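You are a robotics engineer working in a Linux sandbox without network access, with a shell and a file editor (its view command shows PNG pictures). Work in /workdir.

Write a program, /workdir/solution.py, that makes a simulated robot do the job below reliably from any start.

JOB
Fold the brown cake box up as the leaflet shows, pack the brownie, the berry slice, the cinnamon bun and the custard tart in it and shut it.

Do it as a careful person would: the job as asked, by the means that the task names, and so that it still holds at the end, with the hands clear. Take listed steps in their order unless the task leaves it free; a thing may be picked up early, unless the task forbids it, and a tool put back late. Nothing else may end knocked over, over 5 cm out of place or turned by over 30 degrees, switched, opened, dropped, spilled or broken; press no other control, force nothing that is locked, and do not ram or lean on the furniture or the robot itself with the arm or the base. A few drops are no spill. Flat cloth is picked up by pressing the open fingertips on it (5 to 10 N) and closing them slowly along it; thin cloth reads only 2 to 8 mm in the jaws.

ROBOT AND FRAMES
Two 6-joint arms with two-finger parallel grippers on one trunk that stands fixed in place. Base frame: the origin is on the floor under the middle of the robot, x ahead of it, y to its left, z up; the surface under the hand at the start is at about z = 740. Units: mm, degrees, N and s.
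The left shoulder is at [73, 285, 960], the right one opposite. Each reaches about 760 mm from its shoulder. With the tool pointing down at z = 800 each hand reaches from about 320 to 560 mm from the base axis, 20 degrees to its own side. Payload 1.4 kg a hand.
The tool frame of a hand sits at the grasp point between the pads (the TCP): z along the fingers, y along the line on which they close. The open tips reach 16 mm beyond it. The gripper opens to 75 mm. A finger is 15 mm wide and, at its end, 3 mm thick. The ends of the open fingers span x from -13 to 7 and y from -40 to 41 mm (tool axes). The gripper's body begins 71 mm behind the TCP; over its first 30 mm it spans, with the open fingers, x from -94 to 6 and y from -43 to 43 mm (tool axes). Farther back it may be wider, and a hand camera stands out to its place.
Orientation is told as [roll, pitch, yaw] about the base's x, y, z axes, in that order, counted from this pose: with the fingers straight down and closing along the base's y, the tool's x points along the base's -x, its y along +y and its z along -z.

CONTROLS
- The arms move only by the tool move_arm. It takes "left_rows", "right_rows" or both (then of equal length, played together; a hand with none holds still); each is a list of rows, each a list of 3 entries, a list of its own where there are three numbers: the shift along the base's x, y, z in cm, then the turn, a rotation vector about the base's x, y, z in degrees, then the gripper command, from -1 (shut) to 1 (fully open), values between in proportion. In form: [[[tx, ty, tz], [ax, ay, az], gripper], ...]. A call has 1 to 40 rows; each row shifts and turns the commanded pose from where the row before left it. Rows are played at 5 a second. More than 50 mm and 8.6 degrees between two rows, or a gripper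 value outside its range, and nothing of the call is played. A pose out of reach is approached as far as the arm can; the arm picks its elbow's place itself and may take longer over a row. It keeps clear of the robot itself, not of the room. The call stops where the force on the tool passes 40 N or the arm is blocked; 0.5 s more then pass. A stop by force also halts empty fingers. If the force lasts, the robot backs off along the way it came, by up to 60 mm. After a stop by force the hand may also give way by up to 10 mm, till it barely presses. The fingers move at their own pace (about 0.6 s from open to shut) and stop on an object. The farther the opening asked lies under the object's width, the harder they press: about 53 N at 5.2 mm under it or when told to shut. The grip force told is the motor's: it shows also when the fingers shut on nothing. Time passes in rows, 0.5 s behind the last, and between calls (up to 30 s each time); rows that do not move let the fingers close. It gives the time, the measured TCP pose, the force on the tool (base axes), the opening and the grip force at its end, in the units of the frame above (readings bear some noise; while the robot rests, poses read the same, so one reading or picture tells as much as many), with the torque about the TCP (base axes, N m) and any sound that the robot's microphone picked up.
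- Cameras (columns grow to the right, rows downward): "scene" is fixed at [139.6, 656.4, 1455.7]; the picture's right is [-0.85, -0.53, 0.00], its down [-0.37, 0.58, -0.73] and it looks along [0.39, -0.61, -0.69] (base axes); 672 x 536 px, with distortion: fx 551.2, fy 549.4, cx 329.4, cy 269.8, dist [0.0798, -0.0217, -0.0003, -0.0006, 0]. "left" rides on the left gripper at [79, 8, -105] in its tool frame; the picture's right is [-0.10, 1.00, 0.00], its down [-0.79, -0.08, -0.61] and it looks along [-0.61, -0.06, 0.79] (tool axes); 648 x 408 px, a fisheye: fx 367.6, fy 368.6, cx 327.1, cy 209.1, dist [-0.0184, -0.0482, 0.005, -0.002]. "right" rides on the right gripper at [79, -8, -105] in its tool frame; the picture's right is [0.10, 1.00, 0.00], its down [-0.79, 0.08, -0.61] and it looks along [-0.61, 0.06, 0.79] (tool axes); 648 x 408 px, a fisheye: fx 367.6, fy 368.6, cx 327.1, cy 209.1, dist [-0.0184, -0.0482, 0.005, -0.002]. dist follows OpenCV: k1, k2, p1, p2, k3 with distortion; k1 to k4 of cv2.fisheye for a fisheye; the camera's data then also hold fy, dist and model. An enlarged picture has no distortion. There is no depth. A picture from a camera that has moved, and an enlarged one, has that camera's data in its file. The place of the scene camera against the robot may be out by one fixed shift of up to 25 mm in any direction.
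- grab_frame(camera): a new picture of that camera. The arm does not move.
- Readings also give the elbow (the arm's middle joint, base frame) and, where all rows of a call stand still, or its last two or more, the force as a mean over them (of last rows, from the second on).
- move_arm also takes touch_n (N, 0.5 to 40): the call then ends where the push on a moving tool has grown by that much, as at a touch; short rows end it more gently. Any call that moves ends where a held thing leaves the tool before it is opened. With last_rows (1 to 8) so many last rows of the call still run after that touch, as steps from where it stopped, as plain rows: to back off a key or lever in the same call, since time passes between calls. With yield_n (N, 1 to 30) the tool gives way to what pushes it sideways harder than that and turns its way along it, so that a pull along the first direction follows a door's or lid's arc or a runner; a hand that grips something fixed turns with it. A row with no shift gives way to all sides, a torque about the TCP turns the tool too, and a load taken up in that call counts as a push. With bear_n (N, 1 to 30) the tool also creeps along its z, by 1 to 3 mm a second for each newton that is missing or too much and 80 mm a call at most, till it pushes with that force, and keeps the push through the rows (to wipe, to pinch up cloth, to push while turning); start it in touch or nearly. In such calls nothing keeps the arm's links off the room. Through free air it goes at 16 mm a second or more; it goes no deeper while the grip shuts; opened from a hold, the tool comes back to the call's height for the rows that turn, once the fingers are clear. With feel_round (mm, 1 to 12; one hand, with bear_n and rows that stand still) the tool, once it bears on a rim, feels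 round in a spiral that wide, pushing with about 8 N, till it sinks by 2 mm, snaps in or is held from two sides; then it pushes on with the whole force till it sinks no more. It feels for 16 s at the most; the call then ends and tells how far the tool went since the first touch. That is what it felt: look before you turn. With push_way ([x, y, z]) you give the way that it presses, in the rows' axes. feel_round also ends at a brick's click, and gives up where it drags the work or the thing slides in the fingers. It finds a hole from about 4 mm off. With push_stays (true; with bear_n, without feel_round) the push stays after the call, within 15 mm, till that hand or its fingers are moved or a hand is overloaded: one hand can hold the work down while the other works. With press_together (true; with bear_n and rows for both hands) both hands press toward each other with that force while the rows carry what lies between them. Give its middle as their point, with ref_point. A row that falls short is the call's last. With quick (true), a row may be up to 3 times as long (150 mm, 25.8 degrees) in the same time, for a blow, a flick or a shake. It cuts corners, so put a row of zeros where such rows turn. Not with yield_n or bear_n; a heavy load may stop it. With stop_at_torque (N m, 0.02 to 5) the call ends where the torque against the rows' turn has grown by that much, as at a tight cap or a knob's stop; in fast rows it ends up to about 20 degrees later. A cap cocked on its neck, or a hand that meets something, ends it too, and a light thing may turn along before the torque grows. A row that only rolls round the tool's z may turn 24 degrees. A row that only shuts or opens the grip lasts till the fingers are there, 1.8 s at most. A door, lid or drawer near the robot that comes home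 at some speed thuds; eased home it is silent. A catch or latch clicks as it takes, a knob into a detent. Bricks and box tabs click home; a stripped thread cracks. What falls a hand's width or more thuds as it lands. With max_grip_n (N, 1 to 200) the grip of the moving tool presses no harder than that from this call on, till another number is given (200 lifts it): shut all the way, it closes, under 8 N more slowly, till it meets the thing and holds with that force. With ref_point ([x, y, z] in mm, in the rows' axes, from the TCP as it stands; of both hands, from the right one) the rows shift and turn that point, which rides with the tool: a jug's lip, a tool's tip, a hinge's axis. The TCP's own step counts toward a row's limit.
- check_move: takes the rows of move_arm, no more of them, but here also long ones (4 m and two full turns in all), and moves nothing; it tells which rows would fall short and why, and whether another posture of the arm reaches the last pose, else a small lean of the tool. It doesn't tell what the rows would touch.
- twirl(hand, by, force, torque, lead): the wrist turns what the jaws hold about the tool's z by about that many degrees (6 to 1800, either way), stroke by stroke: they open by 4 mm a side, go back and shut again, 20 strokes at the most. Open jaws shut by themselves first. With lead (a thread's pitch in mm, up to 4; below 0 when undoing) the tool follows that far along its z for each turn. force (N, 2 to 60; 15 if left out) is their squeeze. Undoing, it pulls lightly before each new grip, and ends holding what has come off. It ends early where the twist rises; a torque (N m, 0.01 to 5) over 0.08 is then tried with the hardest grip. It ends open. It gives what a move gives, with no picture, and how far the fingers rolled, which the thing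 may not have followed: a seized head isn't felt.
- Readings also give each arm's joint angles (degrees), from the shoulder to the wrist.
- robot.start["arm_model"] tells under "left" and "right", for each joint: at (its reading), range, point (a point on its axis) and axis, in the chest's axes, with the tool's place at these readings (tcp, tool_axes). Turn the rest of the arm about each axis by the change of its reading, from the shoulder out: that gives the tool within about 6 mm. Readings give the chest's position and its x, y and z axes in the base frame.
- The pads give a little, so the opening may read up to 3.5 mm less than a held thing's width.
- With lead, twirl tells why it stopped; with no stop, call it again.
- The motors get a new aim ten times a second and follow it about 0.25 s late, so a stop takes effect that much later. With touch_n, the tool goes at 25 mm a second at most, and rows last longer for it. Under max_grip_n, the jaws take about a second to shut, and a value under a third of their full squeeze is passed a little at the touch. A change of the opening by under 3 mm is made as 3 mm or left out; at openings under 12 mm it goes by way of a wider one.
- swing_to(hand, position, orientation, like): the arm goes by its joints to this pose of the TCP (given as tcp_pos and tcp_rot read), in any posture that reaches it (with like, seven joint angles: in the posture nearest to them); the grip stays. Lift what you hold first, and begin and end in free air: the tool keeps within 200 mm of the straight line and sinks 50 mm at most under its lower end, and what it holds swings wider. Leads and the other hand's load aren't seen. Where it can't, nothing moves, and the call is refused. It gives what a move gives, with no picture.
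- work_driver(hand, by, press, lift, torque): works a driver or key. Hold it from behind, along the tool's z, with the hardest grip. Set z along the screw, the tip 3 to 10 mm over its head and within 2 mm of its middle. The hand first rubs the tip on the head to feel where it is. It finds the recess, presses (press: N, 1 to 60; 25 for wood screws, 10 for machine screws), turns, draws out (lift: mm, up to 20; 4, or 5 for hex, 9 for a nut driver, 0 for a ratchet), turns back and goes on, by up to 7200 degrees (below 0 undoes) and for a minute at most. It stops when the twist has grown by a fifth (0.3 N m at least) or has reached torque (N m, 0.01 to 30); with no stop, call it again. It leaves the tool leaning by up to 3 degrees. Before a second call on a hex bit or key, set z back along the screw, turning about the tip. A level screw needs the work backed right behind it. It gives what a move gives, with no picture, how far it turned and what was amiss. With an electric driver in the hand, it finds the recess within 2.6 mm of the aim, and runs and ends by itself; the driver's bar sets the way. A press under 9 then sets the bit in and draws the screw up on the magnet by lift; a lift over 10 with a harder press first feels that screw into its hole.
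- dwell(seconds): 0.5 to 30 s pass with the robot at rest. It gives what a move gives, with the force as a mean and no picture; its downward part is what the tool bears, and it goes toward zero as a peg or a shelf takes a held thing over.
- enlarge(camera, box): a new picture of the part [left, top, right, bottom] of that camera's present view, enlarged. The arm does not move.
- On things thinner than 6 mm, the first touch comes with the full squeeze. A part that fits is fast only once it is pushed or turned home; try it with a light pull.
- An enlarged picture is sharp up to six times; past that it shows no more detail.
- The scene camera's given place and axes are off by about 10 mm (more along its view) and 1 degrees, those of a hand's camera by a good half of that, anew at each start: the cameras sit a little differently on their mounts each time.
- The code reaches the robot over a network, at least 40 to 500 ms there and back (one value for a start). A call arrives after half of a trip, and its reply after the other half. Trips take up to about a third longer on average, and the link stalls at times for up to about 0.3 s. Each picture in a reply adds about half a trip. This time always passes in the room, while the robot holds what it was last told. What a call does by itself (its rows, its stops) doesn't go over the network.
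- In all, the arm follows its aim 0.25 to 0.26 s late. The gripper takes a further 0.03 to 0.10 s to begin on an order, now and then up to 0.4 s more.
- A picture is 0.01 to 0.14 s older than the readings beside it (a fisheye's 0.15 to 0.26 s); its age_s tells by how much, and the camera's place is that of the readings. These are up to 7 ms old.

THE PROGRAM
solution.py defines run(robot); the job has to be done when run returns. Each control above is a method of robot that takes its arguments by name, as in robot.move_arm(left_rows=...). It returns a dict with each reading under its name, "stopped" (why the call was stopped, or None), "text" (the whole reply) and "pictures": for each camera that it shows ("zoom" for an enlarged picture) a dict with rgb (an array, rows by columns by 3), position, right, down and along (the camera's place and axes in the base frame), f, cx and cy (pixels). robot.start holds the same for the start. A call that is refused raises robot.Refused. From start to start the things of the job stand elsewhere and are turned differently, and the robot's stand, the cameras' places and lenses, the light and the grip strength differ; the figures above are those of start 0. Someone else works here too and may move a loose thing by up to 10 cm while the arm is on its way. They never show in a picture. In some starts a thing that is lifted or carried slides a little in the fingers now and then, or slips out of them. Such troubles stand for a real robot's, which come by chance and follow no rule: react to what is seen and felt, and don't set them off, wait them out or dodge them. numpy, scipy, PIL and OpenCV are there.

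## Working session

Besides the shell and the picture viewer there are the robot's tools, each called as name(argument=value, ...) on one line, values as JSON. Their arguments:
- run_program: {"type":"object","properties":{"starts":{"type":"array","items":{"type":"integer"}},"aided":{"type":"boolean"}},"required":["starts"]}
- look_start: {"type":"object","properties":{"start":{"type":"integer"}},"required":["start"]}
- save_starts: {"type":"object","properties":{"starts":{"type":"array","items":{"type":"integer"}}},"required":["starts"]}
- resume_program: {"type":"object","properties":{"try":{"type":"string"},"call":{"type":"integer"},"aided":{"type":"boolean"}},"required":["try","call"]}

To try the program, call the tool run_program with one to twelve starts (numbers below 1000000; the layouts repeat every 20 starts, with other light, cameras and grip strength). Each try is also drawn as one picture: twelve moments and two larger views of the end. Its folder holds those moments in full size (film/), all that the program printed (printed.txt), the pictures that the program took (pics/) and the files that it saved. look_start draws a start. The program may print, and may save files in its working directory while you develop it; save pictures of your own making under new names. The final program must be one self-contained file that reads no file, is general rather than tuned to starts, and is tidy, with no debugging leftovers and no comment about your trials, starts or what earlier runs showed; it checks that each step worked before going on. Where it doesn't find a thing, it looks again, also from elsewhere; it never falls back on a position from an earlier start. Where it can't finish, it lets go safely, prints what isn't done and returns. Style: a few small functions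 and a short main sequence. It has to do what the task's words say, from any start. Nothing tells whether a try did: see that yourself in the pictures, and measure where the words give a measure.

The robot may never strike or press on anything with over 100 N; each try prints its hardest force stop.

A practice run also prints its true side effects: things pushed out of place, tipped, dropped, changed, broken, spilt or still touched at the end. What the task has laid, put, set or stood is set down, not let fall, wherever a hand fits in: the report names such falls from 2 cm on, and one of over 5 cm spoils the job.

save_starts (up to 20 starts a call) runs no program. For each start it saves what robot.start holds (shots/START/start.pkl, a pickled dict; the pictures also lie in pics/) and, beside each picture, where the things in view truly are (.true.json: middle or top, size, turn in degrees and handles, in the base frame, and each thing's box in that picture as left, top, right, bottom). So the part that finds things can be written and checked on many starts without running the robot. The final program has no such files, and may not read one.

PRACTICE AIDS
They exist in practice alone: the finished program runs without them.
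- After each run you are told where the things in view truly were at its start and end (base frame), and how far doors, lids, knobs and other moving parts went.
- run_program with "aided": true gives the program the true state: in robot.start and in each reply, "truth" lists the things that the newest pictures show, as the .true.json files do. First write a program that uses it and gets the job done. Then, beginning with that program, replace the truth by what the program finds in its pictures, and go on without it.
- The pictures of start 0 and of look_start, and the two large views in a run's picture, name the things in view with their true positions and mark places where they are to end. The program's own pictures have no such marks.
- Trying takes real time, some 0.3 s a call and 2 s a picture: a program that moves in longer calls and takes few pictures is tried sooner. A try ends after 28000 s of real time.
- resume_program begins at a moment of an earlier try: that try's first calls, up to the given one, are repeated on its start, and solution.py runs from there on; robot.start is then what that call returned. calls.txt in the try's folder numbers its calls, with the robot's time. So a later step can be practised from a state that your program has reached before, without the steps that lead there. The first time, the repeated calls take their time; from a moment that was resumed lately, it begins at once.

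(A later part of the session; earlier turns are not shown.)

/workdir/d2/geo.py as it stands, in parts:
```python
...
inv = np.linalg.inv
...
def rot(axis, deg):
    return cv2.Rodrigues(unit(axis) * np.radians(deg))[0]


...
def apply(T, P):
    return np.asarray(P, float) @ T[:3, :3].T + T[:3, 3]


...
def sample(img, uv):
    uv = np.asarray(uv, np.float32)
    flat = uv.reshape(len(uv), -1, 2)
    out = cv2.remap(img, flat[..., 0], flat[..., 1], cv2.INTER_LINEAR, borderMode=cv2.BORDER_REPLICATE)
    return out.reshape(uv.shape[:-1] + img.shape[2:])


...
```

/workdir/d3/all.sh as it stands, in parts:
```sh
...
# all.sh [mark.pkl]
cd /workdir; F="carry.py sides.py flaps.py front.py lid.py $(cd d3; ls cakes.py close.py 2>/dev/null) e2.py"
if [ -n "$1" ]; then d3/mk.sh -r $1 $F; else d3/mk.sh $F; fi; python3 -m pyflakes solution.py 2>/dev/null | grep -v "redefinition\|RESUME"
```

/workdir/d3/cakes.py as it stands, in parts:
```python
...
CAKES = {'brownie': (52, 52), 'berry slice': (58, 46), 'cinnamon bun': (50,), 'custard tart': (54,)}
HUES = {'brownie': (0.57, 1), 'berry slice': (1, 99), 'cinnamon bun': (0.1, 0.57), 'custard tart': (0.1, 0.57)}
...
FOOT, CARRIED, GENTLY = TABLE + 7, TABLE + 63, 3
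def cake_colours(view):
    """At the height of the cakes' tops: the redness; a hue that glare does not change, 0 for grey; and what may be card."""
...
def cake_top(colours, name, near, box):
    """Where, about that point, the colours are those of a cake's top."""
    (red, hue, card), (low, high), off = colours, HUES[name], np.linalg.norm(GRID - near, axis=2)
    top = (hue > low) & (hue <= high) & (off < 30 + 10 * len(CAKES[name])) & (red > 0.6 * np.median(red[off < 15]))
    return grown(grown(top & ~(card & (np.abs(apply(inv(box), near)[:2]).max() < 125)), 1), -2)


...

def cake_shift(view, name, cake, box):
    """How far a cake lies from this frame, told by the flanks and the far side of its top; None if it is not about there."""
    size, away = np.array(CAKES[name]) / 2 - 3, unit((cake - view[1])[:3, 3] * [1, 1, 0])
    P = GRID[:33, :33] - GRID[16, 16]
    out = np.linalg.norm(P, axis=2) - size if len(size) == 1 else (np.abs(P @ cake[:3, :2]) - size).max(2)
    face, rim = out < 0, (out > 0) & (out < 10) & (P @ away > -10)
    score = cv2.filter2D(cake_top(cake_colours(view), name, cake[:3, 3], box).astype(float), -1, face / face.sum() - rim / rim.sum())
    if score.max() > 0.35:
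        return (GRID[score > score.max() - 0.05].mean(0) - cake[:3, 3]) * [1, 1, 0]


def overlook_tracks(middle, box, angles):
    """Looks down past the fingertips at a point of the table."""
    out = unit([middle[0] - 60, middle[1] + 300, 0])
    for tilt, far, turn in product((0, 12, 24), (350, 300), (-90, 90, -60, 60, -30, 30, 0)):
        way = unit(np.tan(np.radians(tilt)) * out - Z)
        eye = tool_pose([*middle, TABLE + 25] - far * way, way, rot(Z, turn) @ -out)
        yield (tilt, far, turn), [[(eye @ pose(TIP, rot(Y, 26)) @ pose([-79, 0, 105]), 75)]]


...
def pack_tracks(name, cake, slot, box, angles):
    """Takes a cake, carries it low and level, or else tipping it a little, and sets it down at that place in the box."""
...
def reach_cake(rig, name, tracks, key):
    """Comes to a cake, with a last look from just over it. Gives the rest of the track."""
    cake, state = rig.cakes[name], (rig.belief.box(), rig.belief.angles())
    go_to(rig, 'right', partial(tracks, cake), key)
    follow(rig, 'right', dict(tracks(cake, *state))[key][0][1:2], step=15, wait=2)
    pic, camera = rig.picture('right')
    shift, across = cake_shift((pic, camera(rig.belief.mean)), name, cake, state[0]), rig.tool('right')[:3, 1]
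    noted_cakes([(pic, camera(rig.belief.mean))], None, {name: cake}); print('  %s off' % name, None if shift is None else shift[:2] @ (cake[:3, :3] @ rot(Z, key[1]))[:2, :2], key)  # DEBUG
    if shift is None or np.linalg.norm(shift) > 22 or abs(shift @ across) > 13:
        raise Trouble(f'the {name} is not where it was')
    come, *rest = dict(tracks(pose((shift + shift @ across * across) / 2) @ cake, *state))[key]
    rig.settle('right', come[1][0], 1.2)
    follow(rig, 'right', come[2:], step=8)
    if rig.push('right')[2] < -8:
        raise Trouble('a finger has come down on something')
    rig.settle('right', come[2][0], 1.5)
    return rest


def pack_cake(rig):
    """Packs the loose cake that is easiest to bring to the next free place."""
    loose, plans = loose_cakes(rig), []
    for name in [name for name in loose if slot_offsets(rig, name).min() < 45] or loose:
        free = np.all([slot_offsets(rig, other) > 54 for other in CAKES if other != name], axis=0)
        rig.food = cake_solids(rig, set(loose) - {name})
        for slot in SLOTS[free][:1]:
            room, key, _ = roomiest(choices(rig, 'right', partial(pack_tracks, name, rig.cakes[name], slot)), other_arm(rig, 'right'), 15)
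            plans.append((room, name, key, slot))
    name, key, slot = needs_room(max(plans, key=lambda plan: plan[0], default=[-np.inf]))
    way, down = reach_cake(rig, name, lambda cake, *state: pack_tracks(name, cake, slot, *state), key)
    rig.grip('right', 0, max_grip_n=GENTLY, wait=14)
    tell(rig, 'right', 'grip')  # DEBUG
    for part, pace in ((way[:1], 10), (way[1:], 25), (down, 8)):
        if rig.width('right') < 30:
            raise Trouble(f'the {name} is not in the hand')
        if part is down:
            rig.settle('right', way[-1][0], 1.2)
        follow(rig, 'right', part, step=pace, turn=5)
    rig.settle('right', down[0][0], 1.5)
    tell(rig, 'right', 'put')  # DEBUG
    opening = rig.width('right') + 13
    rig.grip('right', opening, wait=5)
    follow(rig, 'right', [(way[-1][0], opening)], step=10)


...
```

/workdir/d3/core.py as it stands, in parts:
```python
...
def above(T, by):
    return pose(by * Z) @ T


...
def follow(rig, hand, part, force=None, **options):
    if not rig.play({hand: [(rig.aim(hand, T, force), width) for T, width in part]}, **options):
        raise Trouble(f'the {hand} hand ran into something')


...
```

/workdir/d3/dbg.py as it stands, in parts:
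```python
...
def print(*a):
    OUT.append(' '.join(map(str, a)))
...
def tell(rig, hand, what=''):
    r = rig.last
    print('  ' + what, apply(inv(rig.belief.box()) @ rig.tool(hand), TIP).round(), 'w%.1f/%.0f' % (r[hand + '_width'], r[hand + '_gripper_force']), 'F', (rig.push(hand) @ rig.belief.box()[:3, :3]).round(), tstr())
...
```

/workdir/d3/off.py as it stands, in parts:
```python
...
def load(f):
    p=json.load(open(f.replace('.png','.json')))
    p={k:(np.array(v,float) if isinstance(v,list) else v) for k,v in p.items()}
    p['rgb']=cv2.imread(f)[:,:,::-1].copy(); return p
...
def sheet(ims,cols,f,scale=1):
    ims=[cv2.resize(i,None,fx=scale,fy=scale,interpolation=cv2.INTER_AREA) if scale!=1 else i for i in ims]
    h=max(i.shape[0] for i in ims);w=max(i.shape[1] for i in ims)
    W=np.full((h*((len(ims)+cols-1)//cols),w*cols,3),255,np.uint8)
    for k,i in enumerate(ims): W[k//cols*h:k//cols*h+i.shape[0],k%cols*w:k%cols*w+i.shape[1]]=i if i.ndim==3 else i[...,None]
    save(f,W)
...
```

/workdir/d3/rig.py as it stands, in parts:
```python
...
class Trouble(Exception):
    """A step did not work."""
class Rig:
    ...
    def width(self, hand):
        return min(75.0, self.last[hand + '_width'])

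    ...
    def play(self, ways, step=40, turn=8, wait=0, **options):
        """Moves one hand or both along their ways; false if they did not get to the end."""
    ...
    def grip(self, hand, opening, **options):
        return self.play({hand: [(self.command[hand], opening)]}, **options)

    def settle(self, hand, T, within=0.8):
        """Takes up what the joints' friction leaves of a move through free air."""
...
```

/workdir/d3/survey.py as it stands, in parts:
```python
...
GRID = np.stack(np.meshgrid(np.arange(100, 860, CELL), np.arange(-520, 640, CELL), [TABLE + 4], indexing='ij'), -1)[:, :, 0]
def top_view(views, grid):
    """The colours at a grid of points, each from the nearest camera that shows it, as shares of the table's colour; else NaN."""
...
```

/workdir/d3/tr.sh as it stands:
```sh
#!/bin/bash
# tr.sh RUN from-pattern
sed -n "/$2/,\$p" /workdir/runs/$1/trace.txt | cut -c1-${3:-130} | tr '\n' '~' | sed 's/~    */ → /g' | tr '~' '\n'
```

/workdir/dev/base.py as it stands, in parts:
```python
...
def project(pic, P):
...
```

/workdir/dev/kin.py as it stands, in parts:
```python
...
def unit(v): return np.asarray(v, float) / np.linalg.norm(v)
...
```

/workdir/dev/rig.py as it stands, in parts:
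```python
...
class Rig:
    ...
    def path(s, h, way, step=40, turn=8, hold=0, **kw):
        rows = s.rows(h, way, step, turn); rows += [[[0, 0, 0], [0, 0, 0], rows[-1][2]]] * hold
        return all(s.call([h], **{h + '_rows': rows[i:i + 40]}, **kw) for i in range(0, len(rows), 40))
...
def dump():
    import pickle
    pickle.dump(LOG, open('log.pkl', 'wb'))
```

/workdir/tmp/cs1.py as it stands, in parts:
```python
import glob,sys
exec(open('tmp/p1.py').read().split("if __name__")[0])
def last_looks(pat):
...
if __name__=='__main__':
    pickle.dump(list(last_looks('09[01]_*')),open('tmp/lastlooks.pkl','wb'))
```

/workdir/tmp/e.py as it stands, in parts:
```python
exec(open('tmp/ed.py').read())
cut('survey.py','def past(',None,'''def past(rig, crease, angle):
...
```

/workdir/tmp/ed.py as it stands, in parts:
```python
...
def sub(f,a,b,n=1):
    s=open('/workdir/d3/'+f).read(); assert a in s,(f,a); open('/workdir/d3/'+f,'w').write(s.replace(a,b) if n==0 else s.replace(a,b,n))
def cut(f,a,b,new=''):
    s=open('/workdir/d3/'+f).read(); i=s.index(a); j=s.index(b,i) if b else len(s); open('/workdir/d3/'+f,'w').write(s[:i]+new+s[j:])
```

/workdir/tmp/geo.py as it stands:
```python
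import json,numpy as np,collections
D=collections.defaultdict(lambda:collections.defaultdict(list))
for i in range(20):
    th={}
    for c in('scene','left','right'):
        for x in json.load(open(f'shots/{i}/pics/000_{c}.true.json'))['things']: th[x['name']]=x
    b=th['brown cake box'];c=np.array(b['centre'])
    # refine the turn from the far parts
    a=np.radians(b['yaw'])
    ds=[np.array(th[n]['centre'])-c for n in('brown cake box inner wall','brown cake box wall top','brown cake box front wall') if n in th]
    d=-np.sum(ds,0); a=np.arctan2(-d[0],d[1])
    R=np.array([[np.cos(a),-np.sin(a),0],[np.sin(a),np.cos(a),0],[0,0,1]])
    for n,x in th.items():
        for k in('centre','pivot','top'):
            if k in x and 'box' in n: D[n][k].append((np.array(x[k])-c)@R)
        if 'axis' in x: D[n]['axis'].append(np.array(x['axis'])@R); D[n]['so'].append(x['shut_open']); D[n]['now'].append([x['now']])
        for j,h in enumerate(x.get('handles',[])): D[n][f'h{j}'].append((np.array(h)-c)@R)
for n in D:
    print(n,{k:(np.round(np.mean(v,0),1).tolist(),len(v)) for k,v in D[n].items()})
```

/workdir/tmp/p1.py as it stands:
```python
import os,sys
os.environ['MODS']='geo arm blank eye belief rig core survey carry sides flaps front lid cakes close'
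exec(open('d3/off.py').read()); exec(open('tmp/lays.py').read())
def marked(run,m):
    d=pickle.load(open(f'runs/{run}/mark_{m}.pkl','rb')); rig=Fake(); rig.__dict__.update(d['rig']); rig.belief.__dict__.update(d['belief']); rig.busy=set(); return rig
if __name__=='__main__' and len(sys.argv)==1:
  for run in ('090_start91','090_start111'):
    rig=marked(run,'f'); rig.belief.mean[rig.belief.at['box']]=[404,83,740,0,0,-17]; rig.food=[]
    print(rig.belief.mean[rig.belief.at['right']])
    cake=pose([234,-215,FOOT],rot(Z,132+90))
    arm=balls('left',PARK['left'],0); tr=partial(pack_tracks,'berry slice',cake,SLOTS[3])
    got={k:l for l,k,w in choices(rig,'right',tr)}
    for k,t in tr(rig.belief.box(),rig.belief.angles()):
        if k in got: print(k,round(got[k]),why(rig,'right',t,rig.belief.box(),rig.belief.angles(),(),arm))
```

```bash
cd /workdir && cat > tmp/cs3.py <<'EOF'
exec(open('tmp/p1.py').read().split("if __name__")[0])
D=pickle.load(open('tmp/lastlooks.pkl','rb')); ims=[]
for run,k,view,name,cake,box,true in D:
    steep=unit(view[1][:3,3]-cake[:3,3]-22*Z)[2]
    if steep<0.55:
        red,hue,card=c=cake_colours(view); tv=np.nan_to_num(top_view([view],GRID+24*Z))
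        i,j=np.unravel_index(np.linalg.norm(GRID-cake[:3,3],axis=2).argmin(),GRID.shape[:2]); s=np.s_[i-18:i+19,j-18:j+19]
        top=cake_top(c,name,cake[:3,3],box)
        raw=sample(view[0]['colour'],project(view[0],apply(inv(view[1]),GRID[s]+24*Z)))
        a=cv2.resize(np.clip(raw,0,255).astype(np.uint8),None,fx=4,fy=4,interpolation=0)
        b=cv2.resize(np.dstack([top[s]*255,((hue>HUES[name][0])&(hue<=HUES[name][1]))[s]*160,(hue==1.4)[s]*255]).astype(np.uint8),None,fx=4,fy=4,interpolation=0)
        im=np.hstack([a,b]); cv2.putText(im,'%s %d %.1f'%(run[9:],k,np.median(red[s][13:24,13:24])),(2,12),0,0.45,(0,255,255)); ims.append(im)
sheet(ims,4,'tmp/m.png')
EOF
python3 tmp/cs3.py
```

```text
(no output)
```

View /workdir/tmp/m.png

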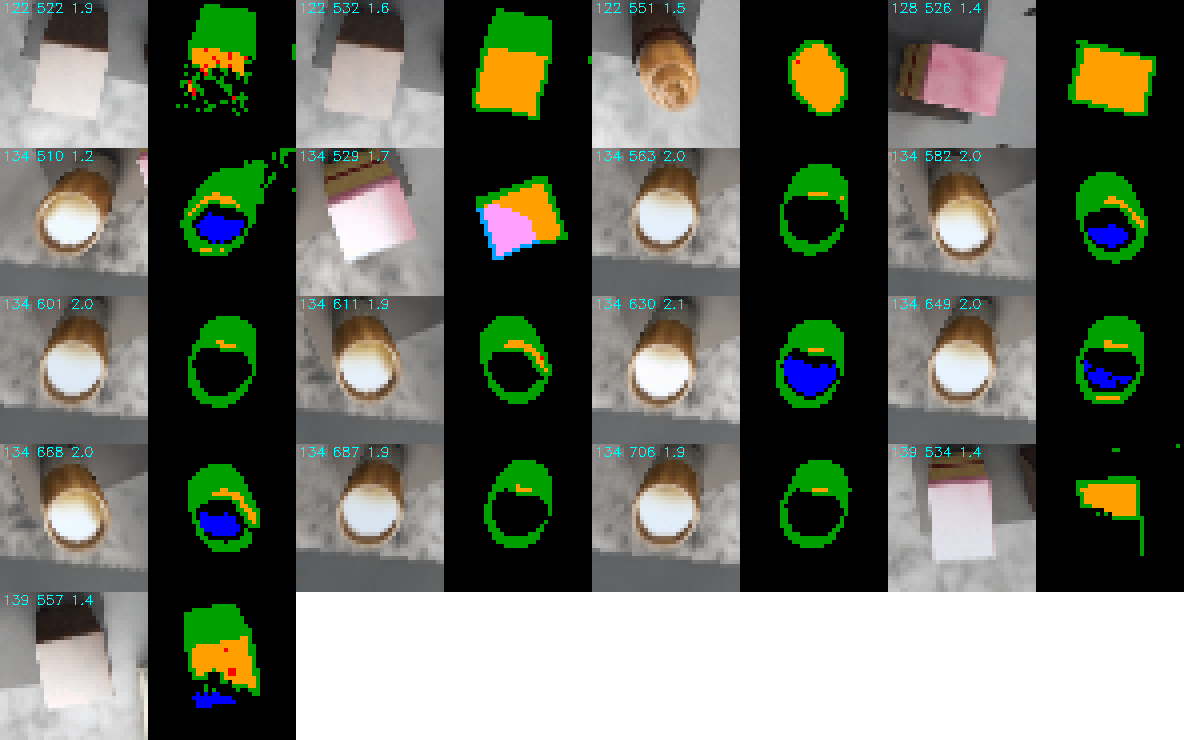

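```bash
cd /workdir && sed -n 1,110p d3/geo.py | grep -n "def along" -A8; grep -n "^GRID" d3/*.py; cat > tmp/cs4.py <<'EOF'
exec(open('tmp/p1.py').read().split("if __name__")[0])
D=pickle.load(open('tmp/lastlooks.pkl','rb'))
CAP=float(sys.argv[1]); DD=float(sys.argv[2])
def shift3(view,name,cake):
    (pic,camera),half=view,np.array(CAKES[name])/2
    n=np.array([rot(Z,a)[:,0] for a in range(5,360,10)])
    P=n*(half if len(half)==1 else 1/(np.abs(n[:,:2])/half).max(1,keepdims=True))
    shifts=(GRID[:37,:37]-GRID[18,18]).reshape(-1,1,3)/2
    inner,outer=(np.log(sample(pic['colour'],project(pic,apply(inv(camera),apply(cake,P+d*n+22*Z)+shifts)))+10) for d in (-DD,DD))
    d=inner-outer
    e=np.minimum(np.abs(d.mean(2))/CAP,1)*0.5+0.5*np.minimum((d[...,0]-d[...,1:].min(2))/0.15,1).clip(-1,1)
    score=e.mean(1)
    return score.max(),shifts[score>score.max()-0.04,0].mean(0)
rows=[]
for run,k,view,name,cake,box,true in D:
    a=cake_shift(view,name,cake,box); s,b=shift3(view,name,cake)
    steep=unit(view[1][:3,3]-cake[:3,3]-22*Z)[2]; away=unit((cake - view[1])[:3, 3] * [1, 1, 0]); M=np.c_[away,np.cross(Z,away)]
    t=np.r_[true[name]['centre'][:2]-cake[:2,3],0]
    rows.append((name,s,*(b@M),*((a@M) if a is not None else [np.nan]*2),steep))
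    if a is None or np.abs((a-b)@M*[.6,1]).max()>3 or steep<0.55 or s<0.55: print(run[4:],k,name[:5],'steep %.2f'%(steep),None if a is None else (a@M).round(),'%.2f'%s,(b@M).round(),'true',(t@M).round())
for n in CAKES:
    r=np.array([x[1:] for x in rows if x[0]==n and x[-1]>0.55 and x[4]==x[4]]); print(n,len(r),'score',r[:,0].min().round(2),np.median(r[:,0]).round(2),'new',np.median(r[:,1:3],0),'diff',np.median(r[:,1:3]-r[:,3:5],0),(r[:,1:3]-r[:,3:5]).std(0))
EOF
python3 tmp/cs4.py 0.25 2.5
```

```text
78:def along(line, step):
79-    """Evenly spaced points on a polyline, and its direction at each."""
80-    pts, ways = [], []
81-    for a, b in zip(line[:-1], line[1:]):
82-        n = max(1, round(np.linalg.norm(b - a) / step))
83-        pts += [a + (b - a) * (i + 0.5) / n for i in range(n)]
84-        ways += [unit(b - a)] * n
85-    return np.array(pts), np.array(ways)
86-
d3/survey.py:6:GRID = np.stack(np.meshgrid(np.arange(100, 860, CELL), np.arange(-520, 640, CELL), [TABLE + 4], indexing='ij'), -1)[:, :, 0]
start110 660 cinna steep 0.61 None 0.27 [-22. -12.] true [-51. -17.]
start111 475 cinna steep 0.63 [-15. -16.] 0.94 [-26. -17.] true [-22. -16.]
start111 485 custa steep 0.62 [0. 5.] 0.91 [-5.  5.] true [-0.  6.]
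start111 503 cinna steep 0.62 [ 7. -2.] 0.93 [-2. -1.] true [8. 3.]
start115 587 cinna steep 0.65 [-13.   3.] 0.93 [-20.   6.] true [-3. -6.]
start116 476 custa steep 0.66 [ 1. -8.] 0.89 [-4. -7.] true [-3.  1.]
start66 504 brown steep 0.62 None 0.40 [ 31. -15.] true [20. 68.]
start75 544 cinna steep 0.62 [-5.  2.] 0.86 [-11.   3.] true [ 7. -3.]
start76 469 custa steep 0.64 [-2.  6.] 0.96 [-7.  6.] true [ 1. -4.]
start78 585 cinna steep 0.62 [-13.   3.] 0.88 [-21.   2.] true [-10.   5.]
start78 605 brown steep 0.61 None 0.29 [-19. -14.] true [-29.  98.]
start91 498 cinna steep 0.57 [-0. -2.] 0.90 [-9. -3.] true [-4. -1.]
start91 529 custa steep 0.63 [7. 0.] 0.96 [2. 0.] true [2. 1.]
start120 514 cinna steep 0.64 [ 1. -0.] 0.98 [-5. -2.] true [-5.  2.]
start121 446 cinna steep 0.62 [-5. -2.] 0.94 [-10.  -3.] true [-6. -3.]
start121 516 custa steep 0.61 [ 1. -0.] 0.88 [-4. -0.] true [ 5. -5.]
start122 501 berry steep 0.61 [ 1. -2.] 0.71 [-6. -2.] true [-3. -6.]
start122 522 brown steep 0.41 None 0.56 [-1. -4.] true [-3. -7.]
start122 532 brown steep 0.48 [ 7. -4.] 0.59 [-11.  -4.] true [-2. -6.]
start122 551 cinna steep 0.35 [5. 1.] 0.79 [-14.   2.] true [-3. -2.]
start124 499 cinna steep 0.66 [3. 0.] 0.97 [-2. -1.] true [-2. 11.]
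start124 544 berry steep 0.67 None 0.30 [-12.  -9.] true [14. 99.]
start124 554 berry steep 0.66 [ 4. -0.] 0.90 [-1.  1.] true [ 4. 15.]
start124 574 custa steep 0.66 [ 2. -3.] 0.92 [-3. -3.] true [-11. -11.]
start128 473 custa steep 0.61 [-0. -1.] 0.90 [-6. -2.] true [  1. -11.]
start128 495 cinna steep 0.61 None 0.39 [  1. -33.] true [ 31. -54.]
start128 526 berry steep 0.54 [ 4. -4.] 0.93 [-1. -4.] true [-2.  4.]
start129 484 cinna steep 0.62 [ 2. -3.] 0.96 [-5. -4.] true [-12.  -9.]
start131 481 cinna steep 0.61 [-2.  3.] 0.91 [-10.   3.] true [-3.  4.]
start131 502 custa steep 0.62 [ 5. -0.] 0.97 [-1. -1.] true [4. 0.]
start134 452 cinna steep 0.62 [-2. -1.] 0.90 [-7.  1.] true [-4.  9.]
start134 510 custa steep 0.36 None 0.80 [-6. -4.] true [-11.   4.]
start134 529 berry steep 0.41 [-1.  2.] 0.63 [-6.  1.] true [-5. 12.]
start134 563 custa steep 0.36 None 0.81 [-6. -2.] true [-10.   8.]
start134 582 custa steep 0.36 None 0.79 [-3.  0.] true [-1. 11.]
start134 601 custa steep 0.35 None 0.81 [-4. -1.] true [-8. 10.]
start134 611 custa steep 0.36 None 0.78 [-8.  0.] true [-4. 11.]
start134 630 custa steep 0.36 None 0.79 [-4. -2.] true [-6.  9.]
start134 649 custa steep 0.36 None 0.81 [-6. -0.] true [-9. 10.]
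start134 668 custa steep 0.35 None 0.78 [-5.  2.] true [-2. 13.]
start134 687 custa steep 0.35 None 0.76 [-9. -1.] true [-8. 10.]
start134 706 custa steep 0.36 None 0.81 [-9. -2.] true [-10.   8.]
start139 490 cinna steep 0.63 [ 2. -0.] 0.95 [-5. -3.] true [ 8. -8.]
start139 516 custa steep 0.56 [-1.  0.] 0.93 [-7. -0.] true [-7. -9.]
start139 534 berry steep 0.51 [-10.   2.] 0.60 [-16.   1.] true [  2. -13.]
start139 557 brown steep 0.50 [-0.  0.] 0.62 [-23.   1.] true [  1. -12.]
brownie 19 score 0.68 0.89 new [-2.08 -0.39] diff [-2.65 -0.21] [0.97 0.52]
berry slice 16 score 0.71 0.93 new [-0.76  0.45] diff [-3.21  0.2 ] [1.32 0.67]
cinnamon bun 20 score 0.86 0.94 new [-7.55 -1.44] diff [-5.79 -0.57] [2.16 1.19]
custard tart 20 score 0.88 0.93 new [-5.43 -0.03] diff [-4.51 -0.2 ] [1.49 0.54]
```

```bash
cd /workdir && cat > tmp/cs5.py <<'EOF'
exec(open('tmp/p1.py').read().split("if __name__")[0])
D=pickle.load(open('tmp/lastlooks.pkl','rb'))
if not os.path.exists('tmp/old.pkl'): pickle.dump([cake_shift(v,n,c,b) for _,_,v,n,c,b,_ in D],open('tmp/old.pkl','wb'))
OLD=pickle.load(open('tmp/old.pkl','rb'))
def shift3(view,name,cake,mode):
    (pic,camera),half,away=view,np.array(CAKES[name])/2,unit((cake - view[1])[:3, 3] * [1, 1, 0])
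    n=np.array([rot(Z,a)[:,0] for a in range(5,360,10)])
    if len(half)==1: n=n[n@cake[:3,:3].T@away>-0.3]
    P=n*(half if len(half)==1 else 1/(np.abs(n[:,:2])/half).max(1,keepdims=True))
    shifts=(GRID[:37,:37]-GRID[18,18]).reshape(-1,1,3)/2
    inner,outer=(np.log(sample(pic['colour'],project(pic,apply(inv(camera),apply(cake,P+d*n+21*Z)+shifts)))+10) for d in (-2.5,2.5))
    d=inner-outer
    if mode==0: e=np.minimum(np.abs(d.mean(2))/0.25,1)*0.5+0.5*((d[...,0]-d[...,1:].min(2))/0.15).clip(-1,1)
    if mode==1: e=np.minimum(np.abs(d.mean(2))/0.25,1)*0.5+0.5*((d[...,0]-d[...,1:].min(2))/0.15).clip(0,1)
    if mode==2: e=np.minimum(np.abs(d).max(2)+3*np.ptp(d,axis=2),0.6)/0.6
    if mode==3: e=np.minimum(np.abs(d).max(2)+3*np.ptp(d,axis=2),1)
    if mode==4: e=np.sqrt(np.abs(d).max(2)+3*np.ptp(d,axis=2))
    score=e.mean(1)-(shifts[:,0]@away/100)**2
    return score.max(),shifts[score>score.max()-0.04,0].mean(0)
for mode in range(1,5):
  rows=[]; print('mode',mode)
  for (run,k,view,name,cake,box,true),a in zip(D,OLD):
    s,b=shift3(view,name,cake,mode)
    steep=unit(view[1][:3,3]-cake[:3,3]-22*Z)[2]; away=unit((cake - view[1])[:3, 3] * [1, 1, 0]); M=np.c_[away,np.cross(Z,away)]
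    rows.append((name,s,*(b@M),*((a@M) if a is not None else [np.nan]*2),steep))
    if (a is None or np.abs((a-b)@M*[.6,1]).max()>3 or steep<0.55 or s<0.55) and not(run[-3:]=='134' and k>600): print('  ',run[9:],k,name[:5],'%.2f'%(steep),None if a is None else (a@M).round(),'%.2f'%s,(b@M).round(),end=';')
  print()
  for n in CAKES:
    r=np.array([x[1:] for x in rows if x[0]==n and x[-1]>0.55 and x[4]==x[4]]); print(n,len(r),'score',r[:,0].min().round(2),np.median(r[:,0]).round(2),'new',np.median(r[:,1:3],0),'diff',np.median(r[:,1:3]-r[:,3:5],0),(r[:,1:3]-r[:,3:5]).std(0))
EOF
python3 tmp/cs5.py
```

```text
mode 1
   110 660 cinna 0.61 None 0.37 [-8.  8.];   111 475 cinna 0.63 [-15. -16.] 0.95 [-22. -17.];   111 503 cinna 0.62 [ 7. -2.] 0.96 [ 1. -2.];   66 504 brown 0.62 None 0.35 [ 7. 18.];   78 585 cinna 0.62 [-13.   3.] 0.75 [-19.   3.];   78 605 brown 0.61 None 0.21 [ -4. -16.];   91 498 cinna 0.57 [-0. -2.] 0.96 [-5. -2.];   122 522 brown 0.41 None 0.57 [ 1. -4.];   122 532 brown 0.48 [ 7. -4.] 0.59 [ 3. -4.];   122 551 cinna 0.35 [5. 1.] 0.81 [-17.   3.];   124 544 berry 0.67 None 0.31 [-10.   1.];   128 495 cinna 0.61 None 0.50 [ -3. -36.];   128 526 berry 0.54 [ 4. -4.] 0.93 [-0. -4.];   131 481 cinna 0.61 [-2.  3.] 0.92 [-7.  3.];   134 510 custa 0.36 None 0.89 [-3. -4.];   134 529 berry 0.41 [-1.  2.] 0.61 [-2.  1.];   134 563 custa 0.36 None 0.92 [-3. -3.];   134 582 custa 0.36 None 0.92 [-1.  0.];   139 534 berry 0.51 [-10.   2.] 0.56 [-13.   1.];   139 557 brown 0.50 [-0.  0.] 0.57 [-14.   1.];
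brownie 19 score 0.73 0.9 new [-1.04 -0.3 ] diff [-1.59 -0.15] [0.92 0.63]
berry slice 16 score 0.72 0.91 new [0.16 0.43] diff [-1.88  0.06] [1.12 0.63]
cinnamon bun 20 score 0.75 0.96 new [-6.09 -1.49] diff [-4.25 -0.1 ] [1.44 1.07]
custard tart 20 score 0.9 0.97 new [-2.71  0.06] diff [-1.55 -0.25] [1.92 0.54]
mode 2
   110 660 cinna 0.61 None 0.63 [-9.  8.];   111 475 cinna 0.63 [-15. -16.] 0.96 [-23. -17.];   111 503 cinna 0.62 [ 7. -2.] 1.00 [-1. -1.];   116 476 custa 0.66 [ 1. -8.] 1.00 [-1. -4.];   66 504 brown 0.62 None 0.45 [16.  8.];   78 585 cinna 0.62 [-13.   3.] 0.98 [-18.   2.];   78 605 brown 0.61 None 0.41 [-31. -12.];   91 498 cinna 0.57 [-0. -2.] 1.00 [-6. -2.];   122 522 brown 0.41 None 0.69 [ 2. -4.];   122 532 brown 0.48 [ 7. -4.] 0.78 [ 5. -4.];   122 551 cinna 0.35 [5. 1.] 0.95 [-15.   2.];   124 544 berry 0.67 None 0.58 [-9. -1.];   128 495 cinna 0.61 None 0.66 [ -1. -36.];   128 526 berry 0.54 [ 4. -4.] 1.00 [ 1. -4.];   131 481 cinna 0.61 [-2.  3.] 1.00 [-7.  3.];   134 452 cinna 0.62 [-2. -1.] 0.99 [-7.  1.];   134 510 custa 0.36 None 1.00 [-2. -4.];   134 529 berry 0.41 [-1.  2.] 0.94 [-0.  0.];   134 563 custa 0.36 None 1.00 [-3. -3.];   134 582 custa 0.36 None 1.00 [1. 1.];   139 490 cinna 0.63 [ 2. -0.] 1.00 [-6. -2.];   139 534 berry 0.51 [-10.   2.] 0.85 [ 2. -2.];   139 557 brown 0.50 [-0.  0.] 0.72 [0. 0.];
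brownie 19 score 0.96 1.0 new [-0.37 -0.28] diff [-1.03 -0.15] [0.85 0.51]
berry slice 16 score 0.99 1.0 new [1.11 0.44] diff [-1.2   0.05] [0.99 0.49]
cinnamon bun 20 score 0.96 1.0 new [-6.46 -1.59] diff [-4.35 -0.35] [1.77 0.96]
custard tart 20 score 0.99 1.0 new [-3.65  0.94] diff [-2.28 -0.26] [1.37 1.09]
mode 3
   110 660 cinna 0.61 None 0.43 [-10.   9.];   111 475 cinna 0.63 [-15. -16.] 0.96 [-23. -17.];   111 503 cinna 0.62 [ 7. -2.] 0.99 [ 1. -1.];   66 504 brown 0.62 None 0.38 [12. 15.];   78 605 brown 0.61 None 0.22 [-5. -5.];   91 498 cinna 0.57 [-0. -2.] 1.00 [-6. -2.];   122 522 brown 0.41 None 0.52 [ 2. -4.];   122 532 brown 0.48 [ 7. -4.] 0.61 [ 6. -4.];   122 551 cinna 0.35 [5. 1.] 0.88 [-17.   3.];   124 544 berry 0.67 None 0.47 [-9. 14.];   128 495 cinna 0.61 None 0.54 [  0. -35.];   128 526 berry 0.54 [ 4. -4.] 1.00 [ 1. -4.];   134 452 cinna 0.62 [-2. -1.] 0.91 [-8.  1.];   134 510 custa 0.36 None 0.95 [-2. -4.];   134 529 berry 0.41 [-1.  2.] 0.80 [0. 1.];   134 563 custa 0.36 None 0.93 [-2. -3.];   134 582 custa 0.36 None 0.96 [0. 0.];   139 534 berry 0.51 [-10.   2.] 0.65 [-3. -1.];   139 557 brown 0.50 [-0.  0.] 0.55 [-6.  1.];
brownie 19 score 0.8 0.97 new [-0.97 -0.44] diff [-1.31 -0.11] [0.88 0.56]
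berry slice 16 score 0.89 0.99 new [1.43 0.48] diff [-1.14 -0.11] [1.01 0.61]
cinnamon bun 20 score 0.91 1.0 new [-6.17 -1.45] diff [-4.09 -0.4 ] [1.39 1.07]
custard tart 20 score 0.99 1.0 new [-3.28 -0.26] diff [-2.02 -0.26] [1.34 0.5 ]
mode 4
   110 660 cinna 0.61 None 0.61 [-9.  8.];   111 475 cinna 0.63 [-15. -16.] 1.73 [-23. -17.];   111 503 cinna 0.62 [ 7. -2.] 1.39 [ 0. -2.];   116 476 custa 0.66 [ 1. -8.] 1.73 [-4. -7.];   66 504 brown 0.62 None 0.59 [11. 16.];   78 605 brown 0.61 None 0.41 [-10. -14.];   91 498 cinna 0.57 [-0. -2.] 1.77 [-5. -2.];   122 522 brown 0.41 None 0.83 [ 4. -4.];   122 532 brown 0.48 [ 7. -4.] 0.88 [ 5. -4.];   122 551 cinna 0.35 [5. 1.] 1.13 [-17.   3.];   124 544 berry 0.67 None 0.71 [-8. 27.];   128 495 cinna 0.61 None 0.73 [21. -9.];   128 526 berry 0.54 [ 4. -4.] 1.31 [ 0. -4.];   131 481 cinna 0.61 [-2.  3.] 1.64 [-7.  4.];   134 452 cinna 0.62 [-2. -1.] 1.21 [-8.  0.];   134 510 custa 0.36 None 1.23 [-3. -4.];   134 529 berry 0.41 [-1.  2.] 0.97 [-5.  1.];   134 563 custa 0.36 None 1.19 [-8. -2.];   134 582 custa 0.36 None 1.28 [-1.  0.];   139 534 berry 0.51 [-10.   2.] 0.88 [-5. -1.];   139 557 brown 0.50 [-0.  0.] 0.83 [ 3. -0.];
brownie 19 score 0.93 1.14 new [ 0.   -0.29] diff [-1.03  0.12] [1.16 0.65]
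berry slice 16 score 1.15 1.38 new [0.92 0.53] diff [-1.75  0.06] [1.09 0.69]
cinnamon bun 20 score 1.21 1.64 new [-5.79 -1.66] diff [-3.88 -0.37] [1.62 1.12]
custard tart 20 score 1.6 1.77 new [-3.29  0.  ] diff [-1.64 -0.25] [1.42 0.55]
```

```bash
cd /workdir && cat tmp/ed.py && python3 - <<'EOF'
exec(open('tmp/ed.py').read())
cut('cakes.py','def cake_shift(','def overlook_tracks','''def cake_shift(view, name, cake):
    """How far a cake lies from this frame, told by the outline of its top, of a round one by the far half; None if it is not about there."""
    (pic, camera), half = view, np.array(CAKES[name]) / 2
    sight, n = unit((cake - camera)[:3, 3] + 22 * Z), np.array([rot(Z, a) @ X for a in range(5, 360, 10)])
    n = n[(n @ cake[:3, :3].T @ sight > -0.24) | (len(half) > 1)]
    P = n * half + 17 * Z if len(half) == 1 else n / (np.abs(n[:, :2]) / half).max(1, keepdims=True) + 21 * Z
    shifts = (GRID[:37, :37] - GRID[18, 18]).reshape(-1, 3) / 2
    inner, outer = (np.log(sample(pic['colour'], project(pic, apply(inv(camera), apply(cake, P + d * n) + shifts[:, None]))) + 10) for d in (-2.5, 2.5))
    score = np.minimum(np.abs(inner - outer).max(2) / 0.6 + 5 * np.ptp(inner - outer, axis=2), 1).mean(1) - (shifts @ sight / 80)**2
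    if score.max() > np.clip(-1.35 * sight[2], 0.6, 0.85):
        return shifts[score > score.max() - 0.04].mean(0)


''')
EOF
sed -n 38,56p d3/cakes.py; cat > tmp/cs6.py <<'EOF'
exec(open('tmp/p1.py').read().split("if __name__")[0])
D=pickle.load(open('tmp/lastlooks.pkl','rb')); OLD=pickle.load(open('tmp/old.pkl','rb')); rows=[]
for (run,k,view,name,cake,box,true),a in zip(D,OLD):
    b=cake_shift(view,name,cake); steep=unit(view[1][:3,3]-cake[:3,3]-22*Z)[2]; away=unit((cake - view[1])[:3, 3] * [1, 1, 0]); M=np.c_[away,np.cross(Z,away)]
    if a is None or b is None or steep<0.55 or np.abs((a-b)@M*[.6,1]).max()>3: print(run[9:],k,name[:5],'%.2f'%steep,None if a is None else (a@M).round(),None if b is None else (b@M).round(),end='; ')
    else: rows.append((name,*(b@M),*((b-a)@M)))
for n in CAKES:
    r=np.array([x[1:] for x in rows if x[0]==n]); print(n,np.median(r,0),r.std(0))
EOF
python3 tmp/cs6.py
```

```text
import re
def sub(f,a,b,n=1):
    s=open('/workdir/d3/'+f).read(); assert a in s,(f,a); open('/workdir/d3/'+f,'w').write(s.replace(a,b) if n==0 else s.replace(a,b,n))
def cut(f,a,b,new=''):
    s=open('/workdir/d3/'+f).read(); i=s.index(a); j=s.index(b,i) if b else len(s); open('/workdir/d3/'+f,'w').write(s[:i]+new+s[j:])
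                frame, half = frame_round(GRID[patches(top)[0]])
                if np.abs(np.sort(2 * half + 9) - sorted(CAKES[name])).max() < 13:
                    yield steep, name, at_height(frame, FOOT) @ pose(R=rot(Z, 90 * (half[1] > half[0])))
                    break


def cake_shift(view, name, cake):
    """How far a cake lies from this frame, told by the outline of its top, of a round one by the far half; None if it is not about there."""
    (pic, camera), half = view, np.array(CAKES[name]) / 2
    sight, n = unit((cake - camera)[:3, 3] + 22 * Z), np.array([rot(Z, a) @ X for a in range(5, 360, 10)])
    n = n[(n @ cake[:3, :3].T @ sight > -0.24) | (len(half) > 1)]
    P = n * half + 17 * Z if len(half) == 1 else n / (np.abs(n[:, :2]) / half).max(1, keepdims=True) + 21 * Z
    shifts = (GRID[:37, :37] - GRID[18, 18]).reshape(-1, 3) / 2
    inner, outer = (np.log(sample(pic['colour'], project(pic, apply(inv(camera), apply(cake, P + d * n) + shifts[:, None]))) + 10) for d in (-2.5, 2.5))
    score = np.minimum(np.abs(inner - outer).max(2) / 0.6 + 5 * np.ptp(inner - outer, axis=2), 1).mean(1) - (shifts @ sight / 80)**2
    if score.max() > np.clip(-1.35 * sight[2], 0.6, 0.85):
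        return shifts[score > score.max() - 0.04].mean(0)


110 660 cinna 0.61 None None; 66 504 brown 0.62 None None; 78 605 brown 0.61 None None; 122 522 brown 0.41 None [ 2. -4.]; 122 532 brown 0.48 [ 7. -4.] [ 5. -4.]; 122 551 cinna 0.35 [5. 1.] [4. 2.]; 124 544 berry 0.67 None None; 128 495 cinna 0.61 None None; 128 526 berry 0.54 [ 4. -4.] [ 1. -4.]; 134 510 custa 0.36 None [ 7. -5.]; 134 529 berry 0.41 [-1.  2.] [-0.  0.]; 134 563 custa 0.36 None [ 6. -3.]; 134 582 custa 0.36 None [10.  1.]; 134 601 custa 0.35 None [ 8. -1.]; 134 611 custa 0.36 None [6. 0.]; 134 630 custa 0.36 None [ 9. -3.]; 134 649 custa 0.36 None [ 8. -1.]; 134 668 custa 0.35 None [9. 3.]; 134 687 custa 0.35 None [ 3. -2.]; 134 706 custa 0.36 None [ 6. -3.]; 139 534 berry 0.51 [-10.   2.] [ 2. -2.]; 139 557 brown 0.50 [-0.  0.] [0. 0.]; brownie [-0.37 -0.28 -1.03 -0.15] [6.12 5.52 0.8  0.51]
berry slice [ 1.11  0.44 -1.2   0.05] [5.68 1.97 0.99 0.49]
cinnamon bun [-0.61 -1.61  1.43 -0.43] [6.44 4.33 2.1  1.03]
custard tart [ 0.79  0.7   2.34 -0.19] [4.15 3.33 1.28 0.52]
```

```bash
cd /workdir && python3 - <<'EOF'
exec(open('tmp/ed.py').read())
sub('cakes.py',"""    P = n * half + 17 * Z if len(half) == 1 else n / (np.abs(n[:, :2]) / half).max(1, keepdims=True) + 21 * Z
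""","""    P = n * (half if len(half) == 1 else (half / np.abs(n[:, :2])).min(1, keepdims=True)) + (17 if name == 'cinnamon bun' else 21) * Z
""")
sub('cakes.py',"name, cake, state[0]), rig.tool","name, cake), rig.tool")
cut('cakes.py',"    way, down = reach_cake(","    tell(rig, 'right', 'put')","""    on_slate = np.abs(apply(inv(rig.slate), rig.cakes[name][:3, 3])[:2]).max() < 95
    way, [(put, _)] = reach_cake(rig, name, lambda cake, *state: pack_tracks(name, cake, slot, *state), key)
    rig.grip('right', 0, max_grip_n=GENTLY, wait=14)
    tell(rig, 'right', 'grip')  # DEBUG
    for part, pace, within in ((way[:1], 10, np.inf), (way[1:], 25, 1.2), ([(above(put, 6 if on_slate else 13), 0)], 8, 1.5)):
        if rig.width('right') < 30:
            raise Trouble(f'the {name} is not in the hand')
        follow(rig, 'right', part, step=pace, turn=5)
        rig.settle('right', part[-1][0], within)
    rig.play({'right': [(above(rig.command['right'], -5), 0)]}, step=3)
""")
EOF
d3/tr.sh 091_start137 "mark c" | head -40; cat d3/front.py; grep -n "def joints" -A8 d3/belief.py
```

```text
== mark c call 298 660s T[399 245 742 -1.0 ear--=85 side-=70 ear+-=85 ear-+=85 ear++=89]
  place room 9 [330. 195. -11.]
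  room 49 (20, 1, -35, 1) → front=16/15 
  room 9 (35, 25, 1) (32, -1, 15)
  65/7/5 88/6/5 91/23/13 91/54/13 91/81/11 90/98/13 90/98/44 90/98/59
  closed w9.2 90 76 105 89 90.0
  middle -3.5 tilt -0.2
  ! 753 ['heard: click, click']
  rim [ 38. -86.  59.] w0.0/41 F [-1. -1. -5.] T[331 196 741 -11.0 ear--=90 side-=90 front=90 rim=81 inner=98 ear+-=90 side+=89] → front=90/90 rim=82/81 inner=98/98 side-=90/90 ear--=90/90 
== mark d call 365 765s T[331 196 742 -11.0 ]
  room 1 (30, 0, -1)
  ! 781 ["right hand out of reach: row 4 (row 4: the arm would meet the robot's body; short by 18.0 mm and 0.0 degrees)"]
Another try to raise the lid: the right hand ran into something. → 
  ! 812 ["right hand out of reach: row 4 (row 4: the arm would meet the robot's body; short by 18.0 mm and 0.0 degrees)"]
Another try to raise the lid: the right hand ran into something. → 
  ! 844 ["right hand out of reach: row 4 (row 4: the arm would meet the robot's body; short by 19.0 mm and 0.0 degrees)"]
Another try to raise the lid: the right hand ran into something. → 
  ! 875 ["right hand out of reach: row 4 (row 4: the arm would meet the robot's body; short by 17.0 mm and 0.0 degrees)"]
Another try to raise the lid: the right hand ran into something. → 
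  ! 907 ["right hand out of reach: row 4 (row 4: the arm would meet the robot's body; short by 16.0 mm and 0.0 degrees)"]
Another try to raise the lid: the right hand ran into something. → 
CRASH Trouble('could not raise the lid') [('raise_lid', 1593), ('until', 1103)] T[331 196 742 -11.0 ]


# ---------------------------------------------------------------- the front wall

ROLL = [[(30, 135, 0, 0), (100, 110, 0, -20), (128, 70, 0, -32)],
        [(116, 20, 0, -35), (96, 10, 0, -35), (82, 30, 0, -42), (58, 60, 40, -50), (28, 80, 66, -48), (0, 86, 66, -45)],
        [(-18, 82, 66, -42), (-30, 68, 59, -32), (-36, 55, 49, -20), (-35, 41, 40, -8), (-28, 29, 31, 0), (-21, 21, 22, 0)],
        [(-28, 8, 30, 3), (-7, 8, 9, -4), (-25, 110, 45, 0)]]
ROLL_AGAIN = [(10, 92, 75, -50), (-20, 95, 75, -50), (-44, 95, 75, -50), (-41, 72, 56, -37), (-38, 55, 45, -22), *ROLL[2][3:]]
ROLL_PUSH = [(0, 0)] * 4 + [(-3, 0), (-4, 0), (-5, -2), (-5, -4), (-4, -5), (-2, -5), (0, -5), (0, -5)]
ROLLED = {'front': (70, 12), 'rim': (66, 10), 'inner': (84, 14)}  # held by its tabs, or sprung open
LOCKED = {'front': (90, 6), 'rim': (82, 2), 'inner': (98, 2), **{crease: (90, 2) for s in (-1, 1) for crease in (('side', s), ('ear', s, -1))}}


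def roll_over_tracks(rig):
    return stances(rig, 'right', 'front', (15, 0, 32), (15, 28), ROLL)


def hold_tracks(box, angles):
    """Holds the near side wall upright."""
    for lean, v, c in product((50, 35), (25, 0), (1, -1)):
        flared, upright = (box @ folded({('side', -1): a})['side', -1] @ tool_pose([-116, v, 1.5], rot(Z, -lean) @ X, c * Y) for a in (82, 91))
        yield (lean, v, c), [[(above(flared, 70), 66), (flared, 66)], [(upright, 0)]]


def front_plan(rig, box=None):
    return roomiest_pair(choices(rig, 'left', hold_tracks, family(('side', -1)), box), choices(rig, 'right', roll_over_tracks(rig), PANELS, box))


def sight(rig, hand, tracks, key):
    """Comes along the first part of a track, looking at each of its stops."""
    for i in range(1, len(approach(rig, hand, tracks, key)[0])):
        follow(rig, hand, [dict(tracks(rig.belief.box(), rig.belief.angles()))[key][0][i]], step=25)
        rig.look(hand, spans=(0,))


def close_wall(hand):
    """The fingers reach down on both sides of the front wall and close its two layers. Gives the x of their middle."""
    hand.go(hand.stop(1.5, 20, 30, 3, 1), hand.stop(1.5, 8, 30, 3, 1, (0, -2)), step=4, turn=3)
    for width, tilt in ((24, 0), (20, -2), (16, -4), (12, -4), (8, -3), (0, 0)):
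        hand.go(hand.stop(1.5, 8, max(width, 9), tilt, 1, opening=width), step=3, turn=3)
    for grip in (25, 12):
        hand.go(hand.stop(-3, hand.tip()[1] - 1, pad=0, force=(0, -grip / 2)), step=3, max_grip_n=grip, wait=3)
    print('  closed w%.1f' % hand.width(), *['%.0f' % tang(c) for c in ('front', 'rim', 'inner', ('side', 1))], tang(('side', -1)))  # DEBUG
    thickness, middle = hand.width(), hand.tip(0)[0]
    print('  middle %.1f tilt %.1f' % (middle, hand.tilt()))  # DEBUG
    hand.go(hand.stop(-3, 22, 45, pad=0), hand.stop(-3, 110, 70, pad=0), step=15, max_grip_n=200)
    if not 2 < thickness < 16:
        raise Trouble('the front wall did not close')
    return middle


def seat_tabs(rig, key, middle):
    """Feels for the front wall's rim and presses on it, here and there, till both tabs have clicked home."""
    for offset, x in ((key[0], middle - 2), (key[0] - 30, middle - 4), (key[0], middle + 1)):
        if rig.clicks < 2:
            hand = Stance(rig, 'right', rig.belief.box(), 'front', offset, *key[1:])
            hand.go(hand.stop(x, 90), hand.stop(x, 66), step=15, wait=2)
            rig.settle('right', hand.pose(x, 66))
            while hand.push()[1] > -4.5 and hand.tip()[1] > 38:
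                hand.go((above(rig.command['right'], -2.5), 0))
            tell(rig, 'right', 'rim')  # DEBUG
            for push in (12, 20, 26):
                if rig.clicks < 2 and hand.tip()[1] > 38:
                    hand.go(hand.stop(*hand.tip(), force=(0, -push)), step=4)
            hand.go(hand.stop(x, 100))


def roll_over(rig, hand, keys):
    """Lifts the front wall and rolls the inner wall over the ears."""
    if keys is not ROLL_AGAIN:
        rig.belief.expect_all({'front': (55, 18), 'rim': (35, 15), 'inner': (25, 12)})
    for key, push in zip(keys, ROLL_PUSH[-len(keys):]):
        hand.go(hand.stop(*key, force=push), step=10 if key[0] >= 0 else 8, turn=4)
        TRACE.append('%.0f/%.0f/%.0f' % (tang('front'), tang('rim'), tang('inner')))  # DEBUG
    print(' ', *TRACE[-8:])  # DEBUG
    if SPOIL and SPOIL.pop(): raise Trouble('spoilt on purpose')  # DEBUG


def lock_front(rig):
    """With the left hand holding the box, the right one rolls the front wall over, closes it and seats its tabs."""
    belief, (left, right) = rig.belief, needs_room(front_plan(rig))
    creased = belief.angles()['rim'] + belief.angles()['inner'] > 50
    belief.expect_all(ROLLED if creased else {})
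    come, hold = approach(rig, 'left', hold_tracks, left)
    follow(rig, 'left', come, step=20)
    pinch(rig, 'left')
    rig.busy.add('left')
    follow(rig, 'left', hold, -5 * Z, turn=4)
    press(rig, 'left', hold[0][0], -16 * Z)
    belief.expect(('side', -1), 90, 2)
    try:
        sight(rig, 'right', roll_over_tracks(rig), right)
        hand = Stance(rig, 'right', belief.box(), 'front', *right)
        roll_over(rig, hand, ROLL_AGAIN if creased else ROLL[1] + ROLL[2])
        middle = close_wall(hand)
        belief.expect_all(ROLLED)
        seat_tabs(rig, right, middle)
    finally:
        belief.expect_all(LOCKED if rig.clicks else {('side', -1): (82, 7)})
    withdraw(rig, 'left')


def fold_front(rig, attempt):
    """First tips the box over its front crease, so that the front wall stands off the table."""
    flat = rig.belief.angles()['front'] < 11
    rig.clicks *= rig.belief.angles()['front'] > 80
    if flat or front_plan(rig)[0] < 0 and attempt % 2:
        carry(rig, best_place(rig, (370, 170, 5), lambda box: front_plan(rig, box)[0]), min(44 + 4 * attempt, 52) * flat)
    else:
        lock_front(rig)


def raise_front(rig):
    until(rig, 'fold the front wall', lambda slack: rig.clicks > (slack < 6) and past(rig, 'front', 83)(), partial(fold_front, rig), 8)
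SPOIL = []  # DEBUG
44:    def joints(self, hand, T):
45-        """About the joint readings at which the tool truly has this pose."""
46-        error = self.mean[self.at[hand]]
47-        return ik(hand, pose(-error[6:]) @ T) - error[:6]
48-
49-    def loosen(self, name, spread, keep=1.0):
50-        i = self.at[name]
51-        self.mean[i] *= keep
52-        self.cov[i] *= keep
```

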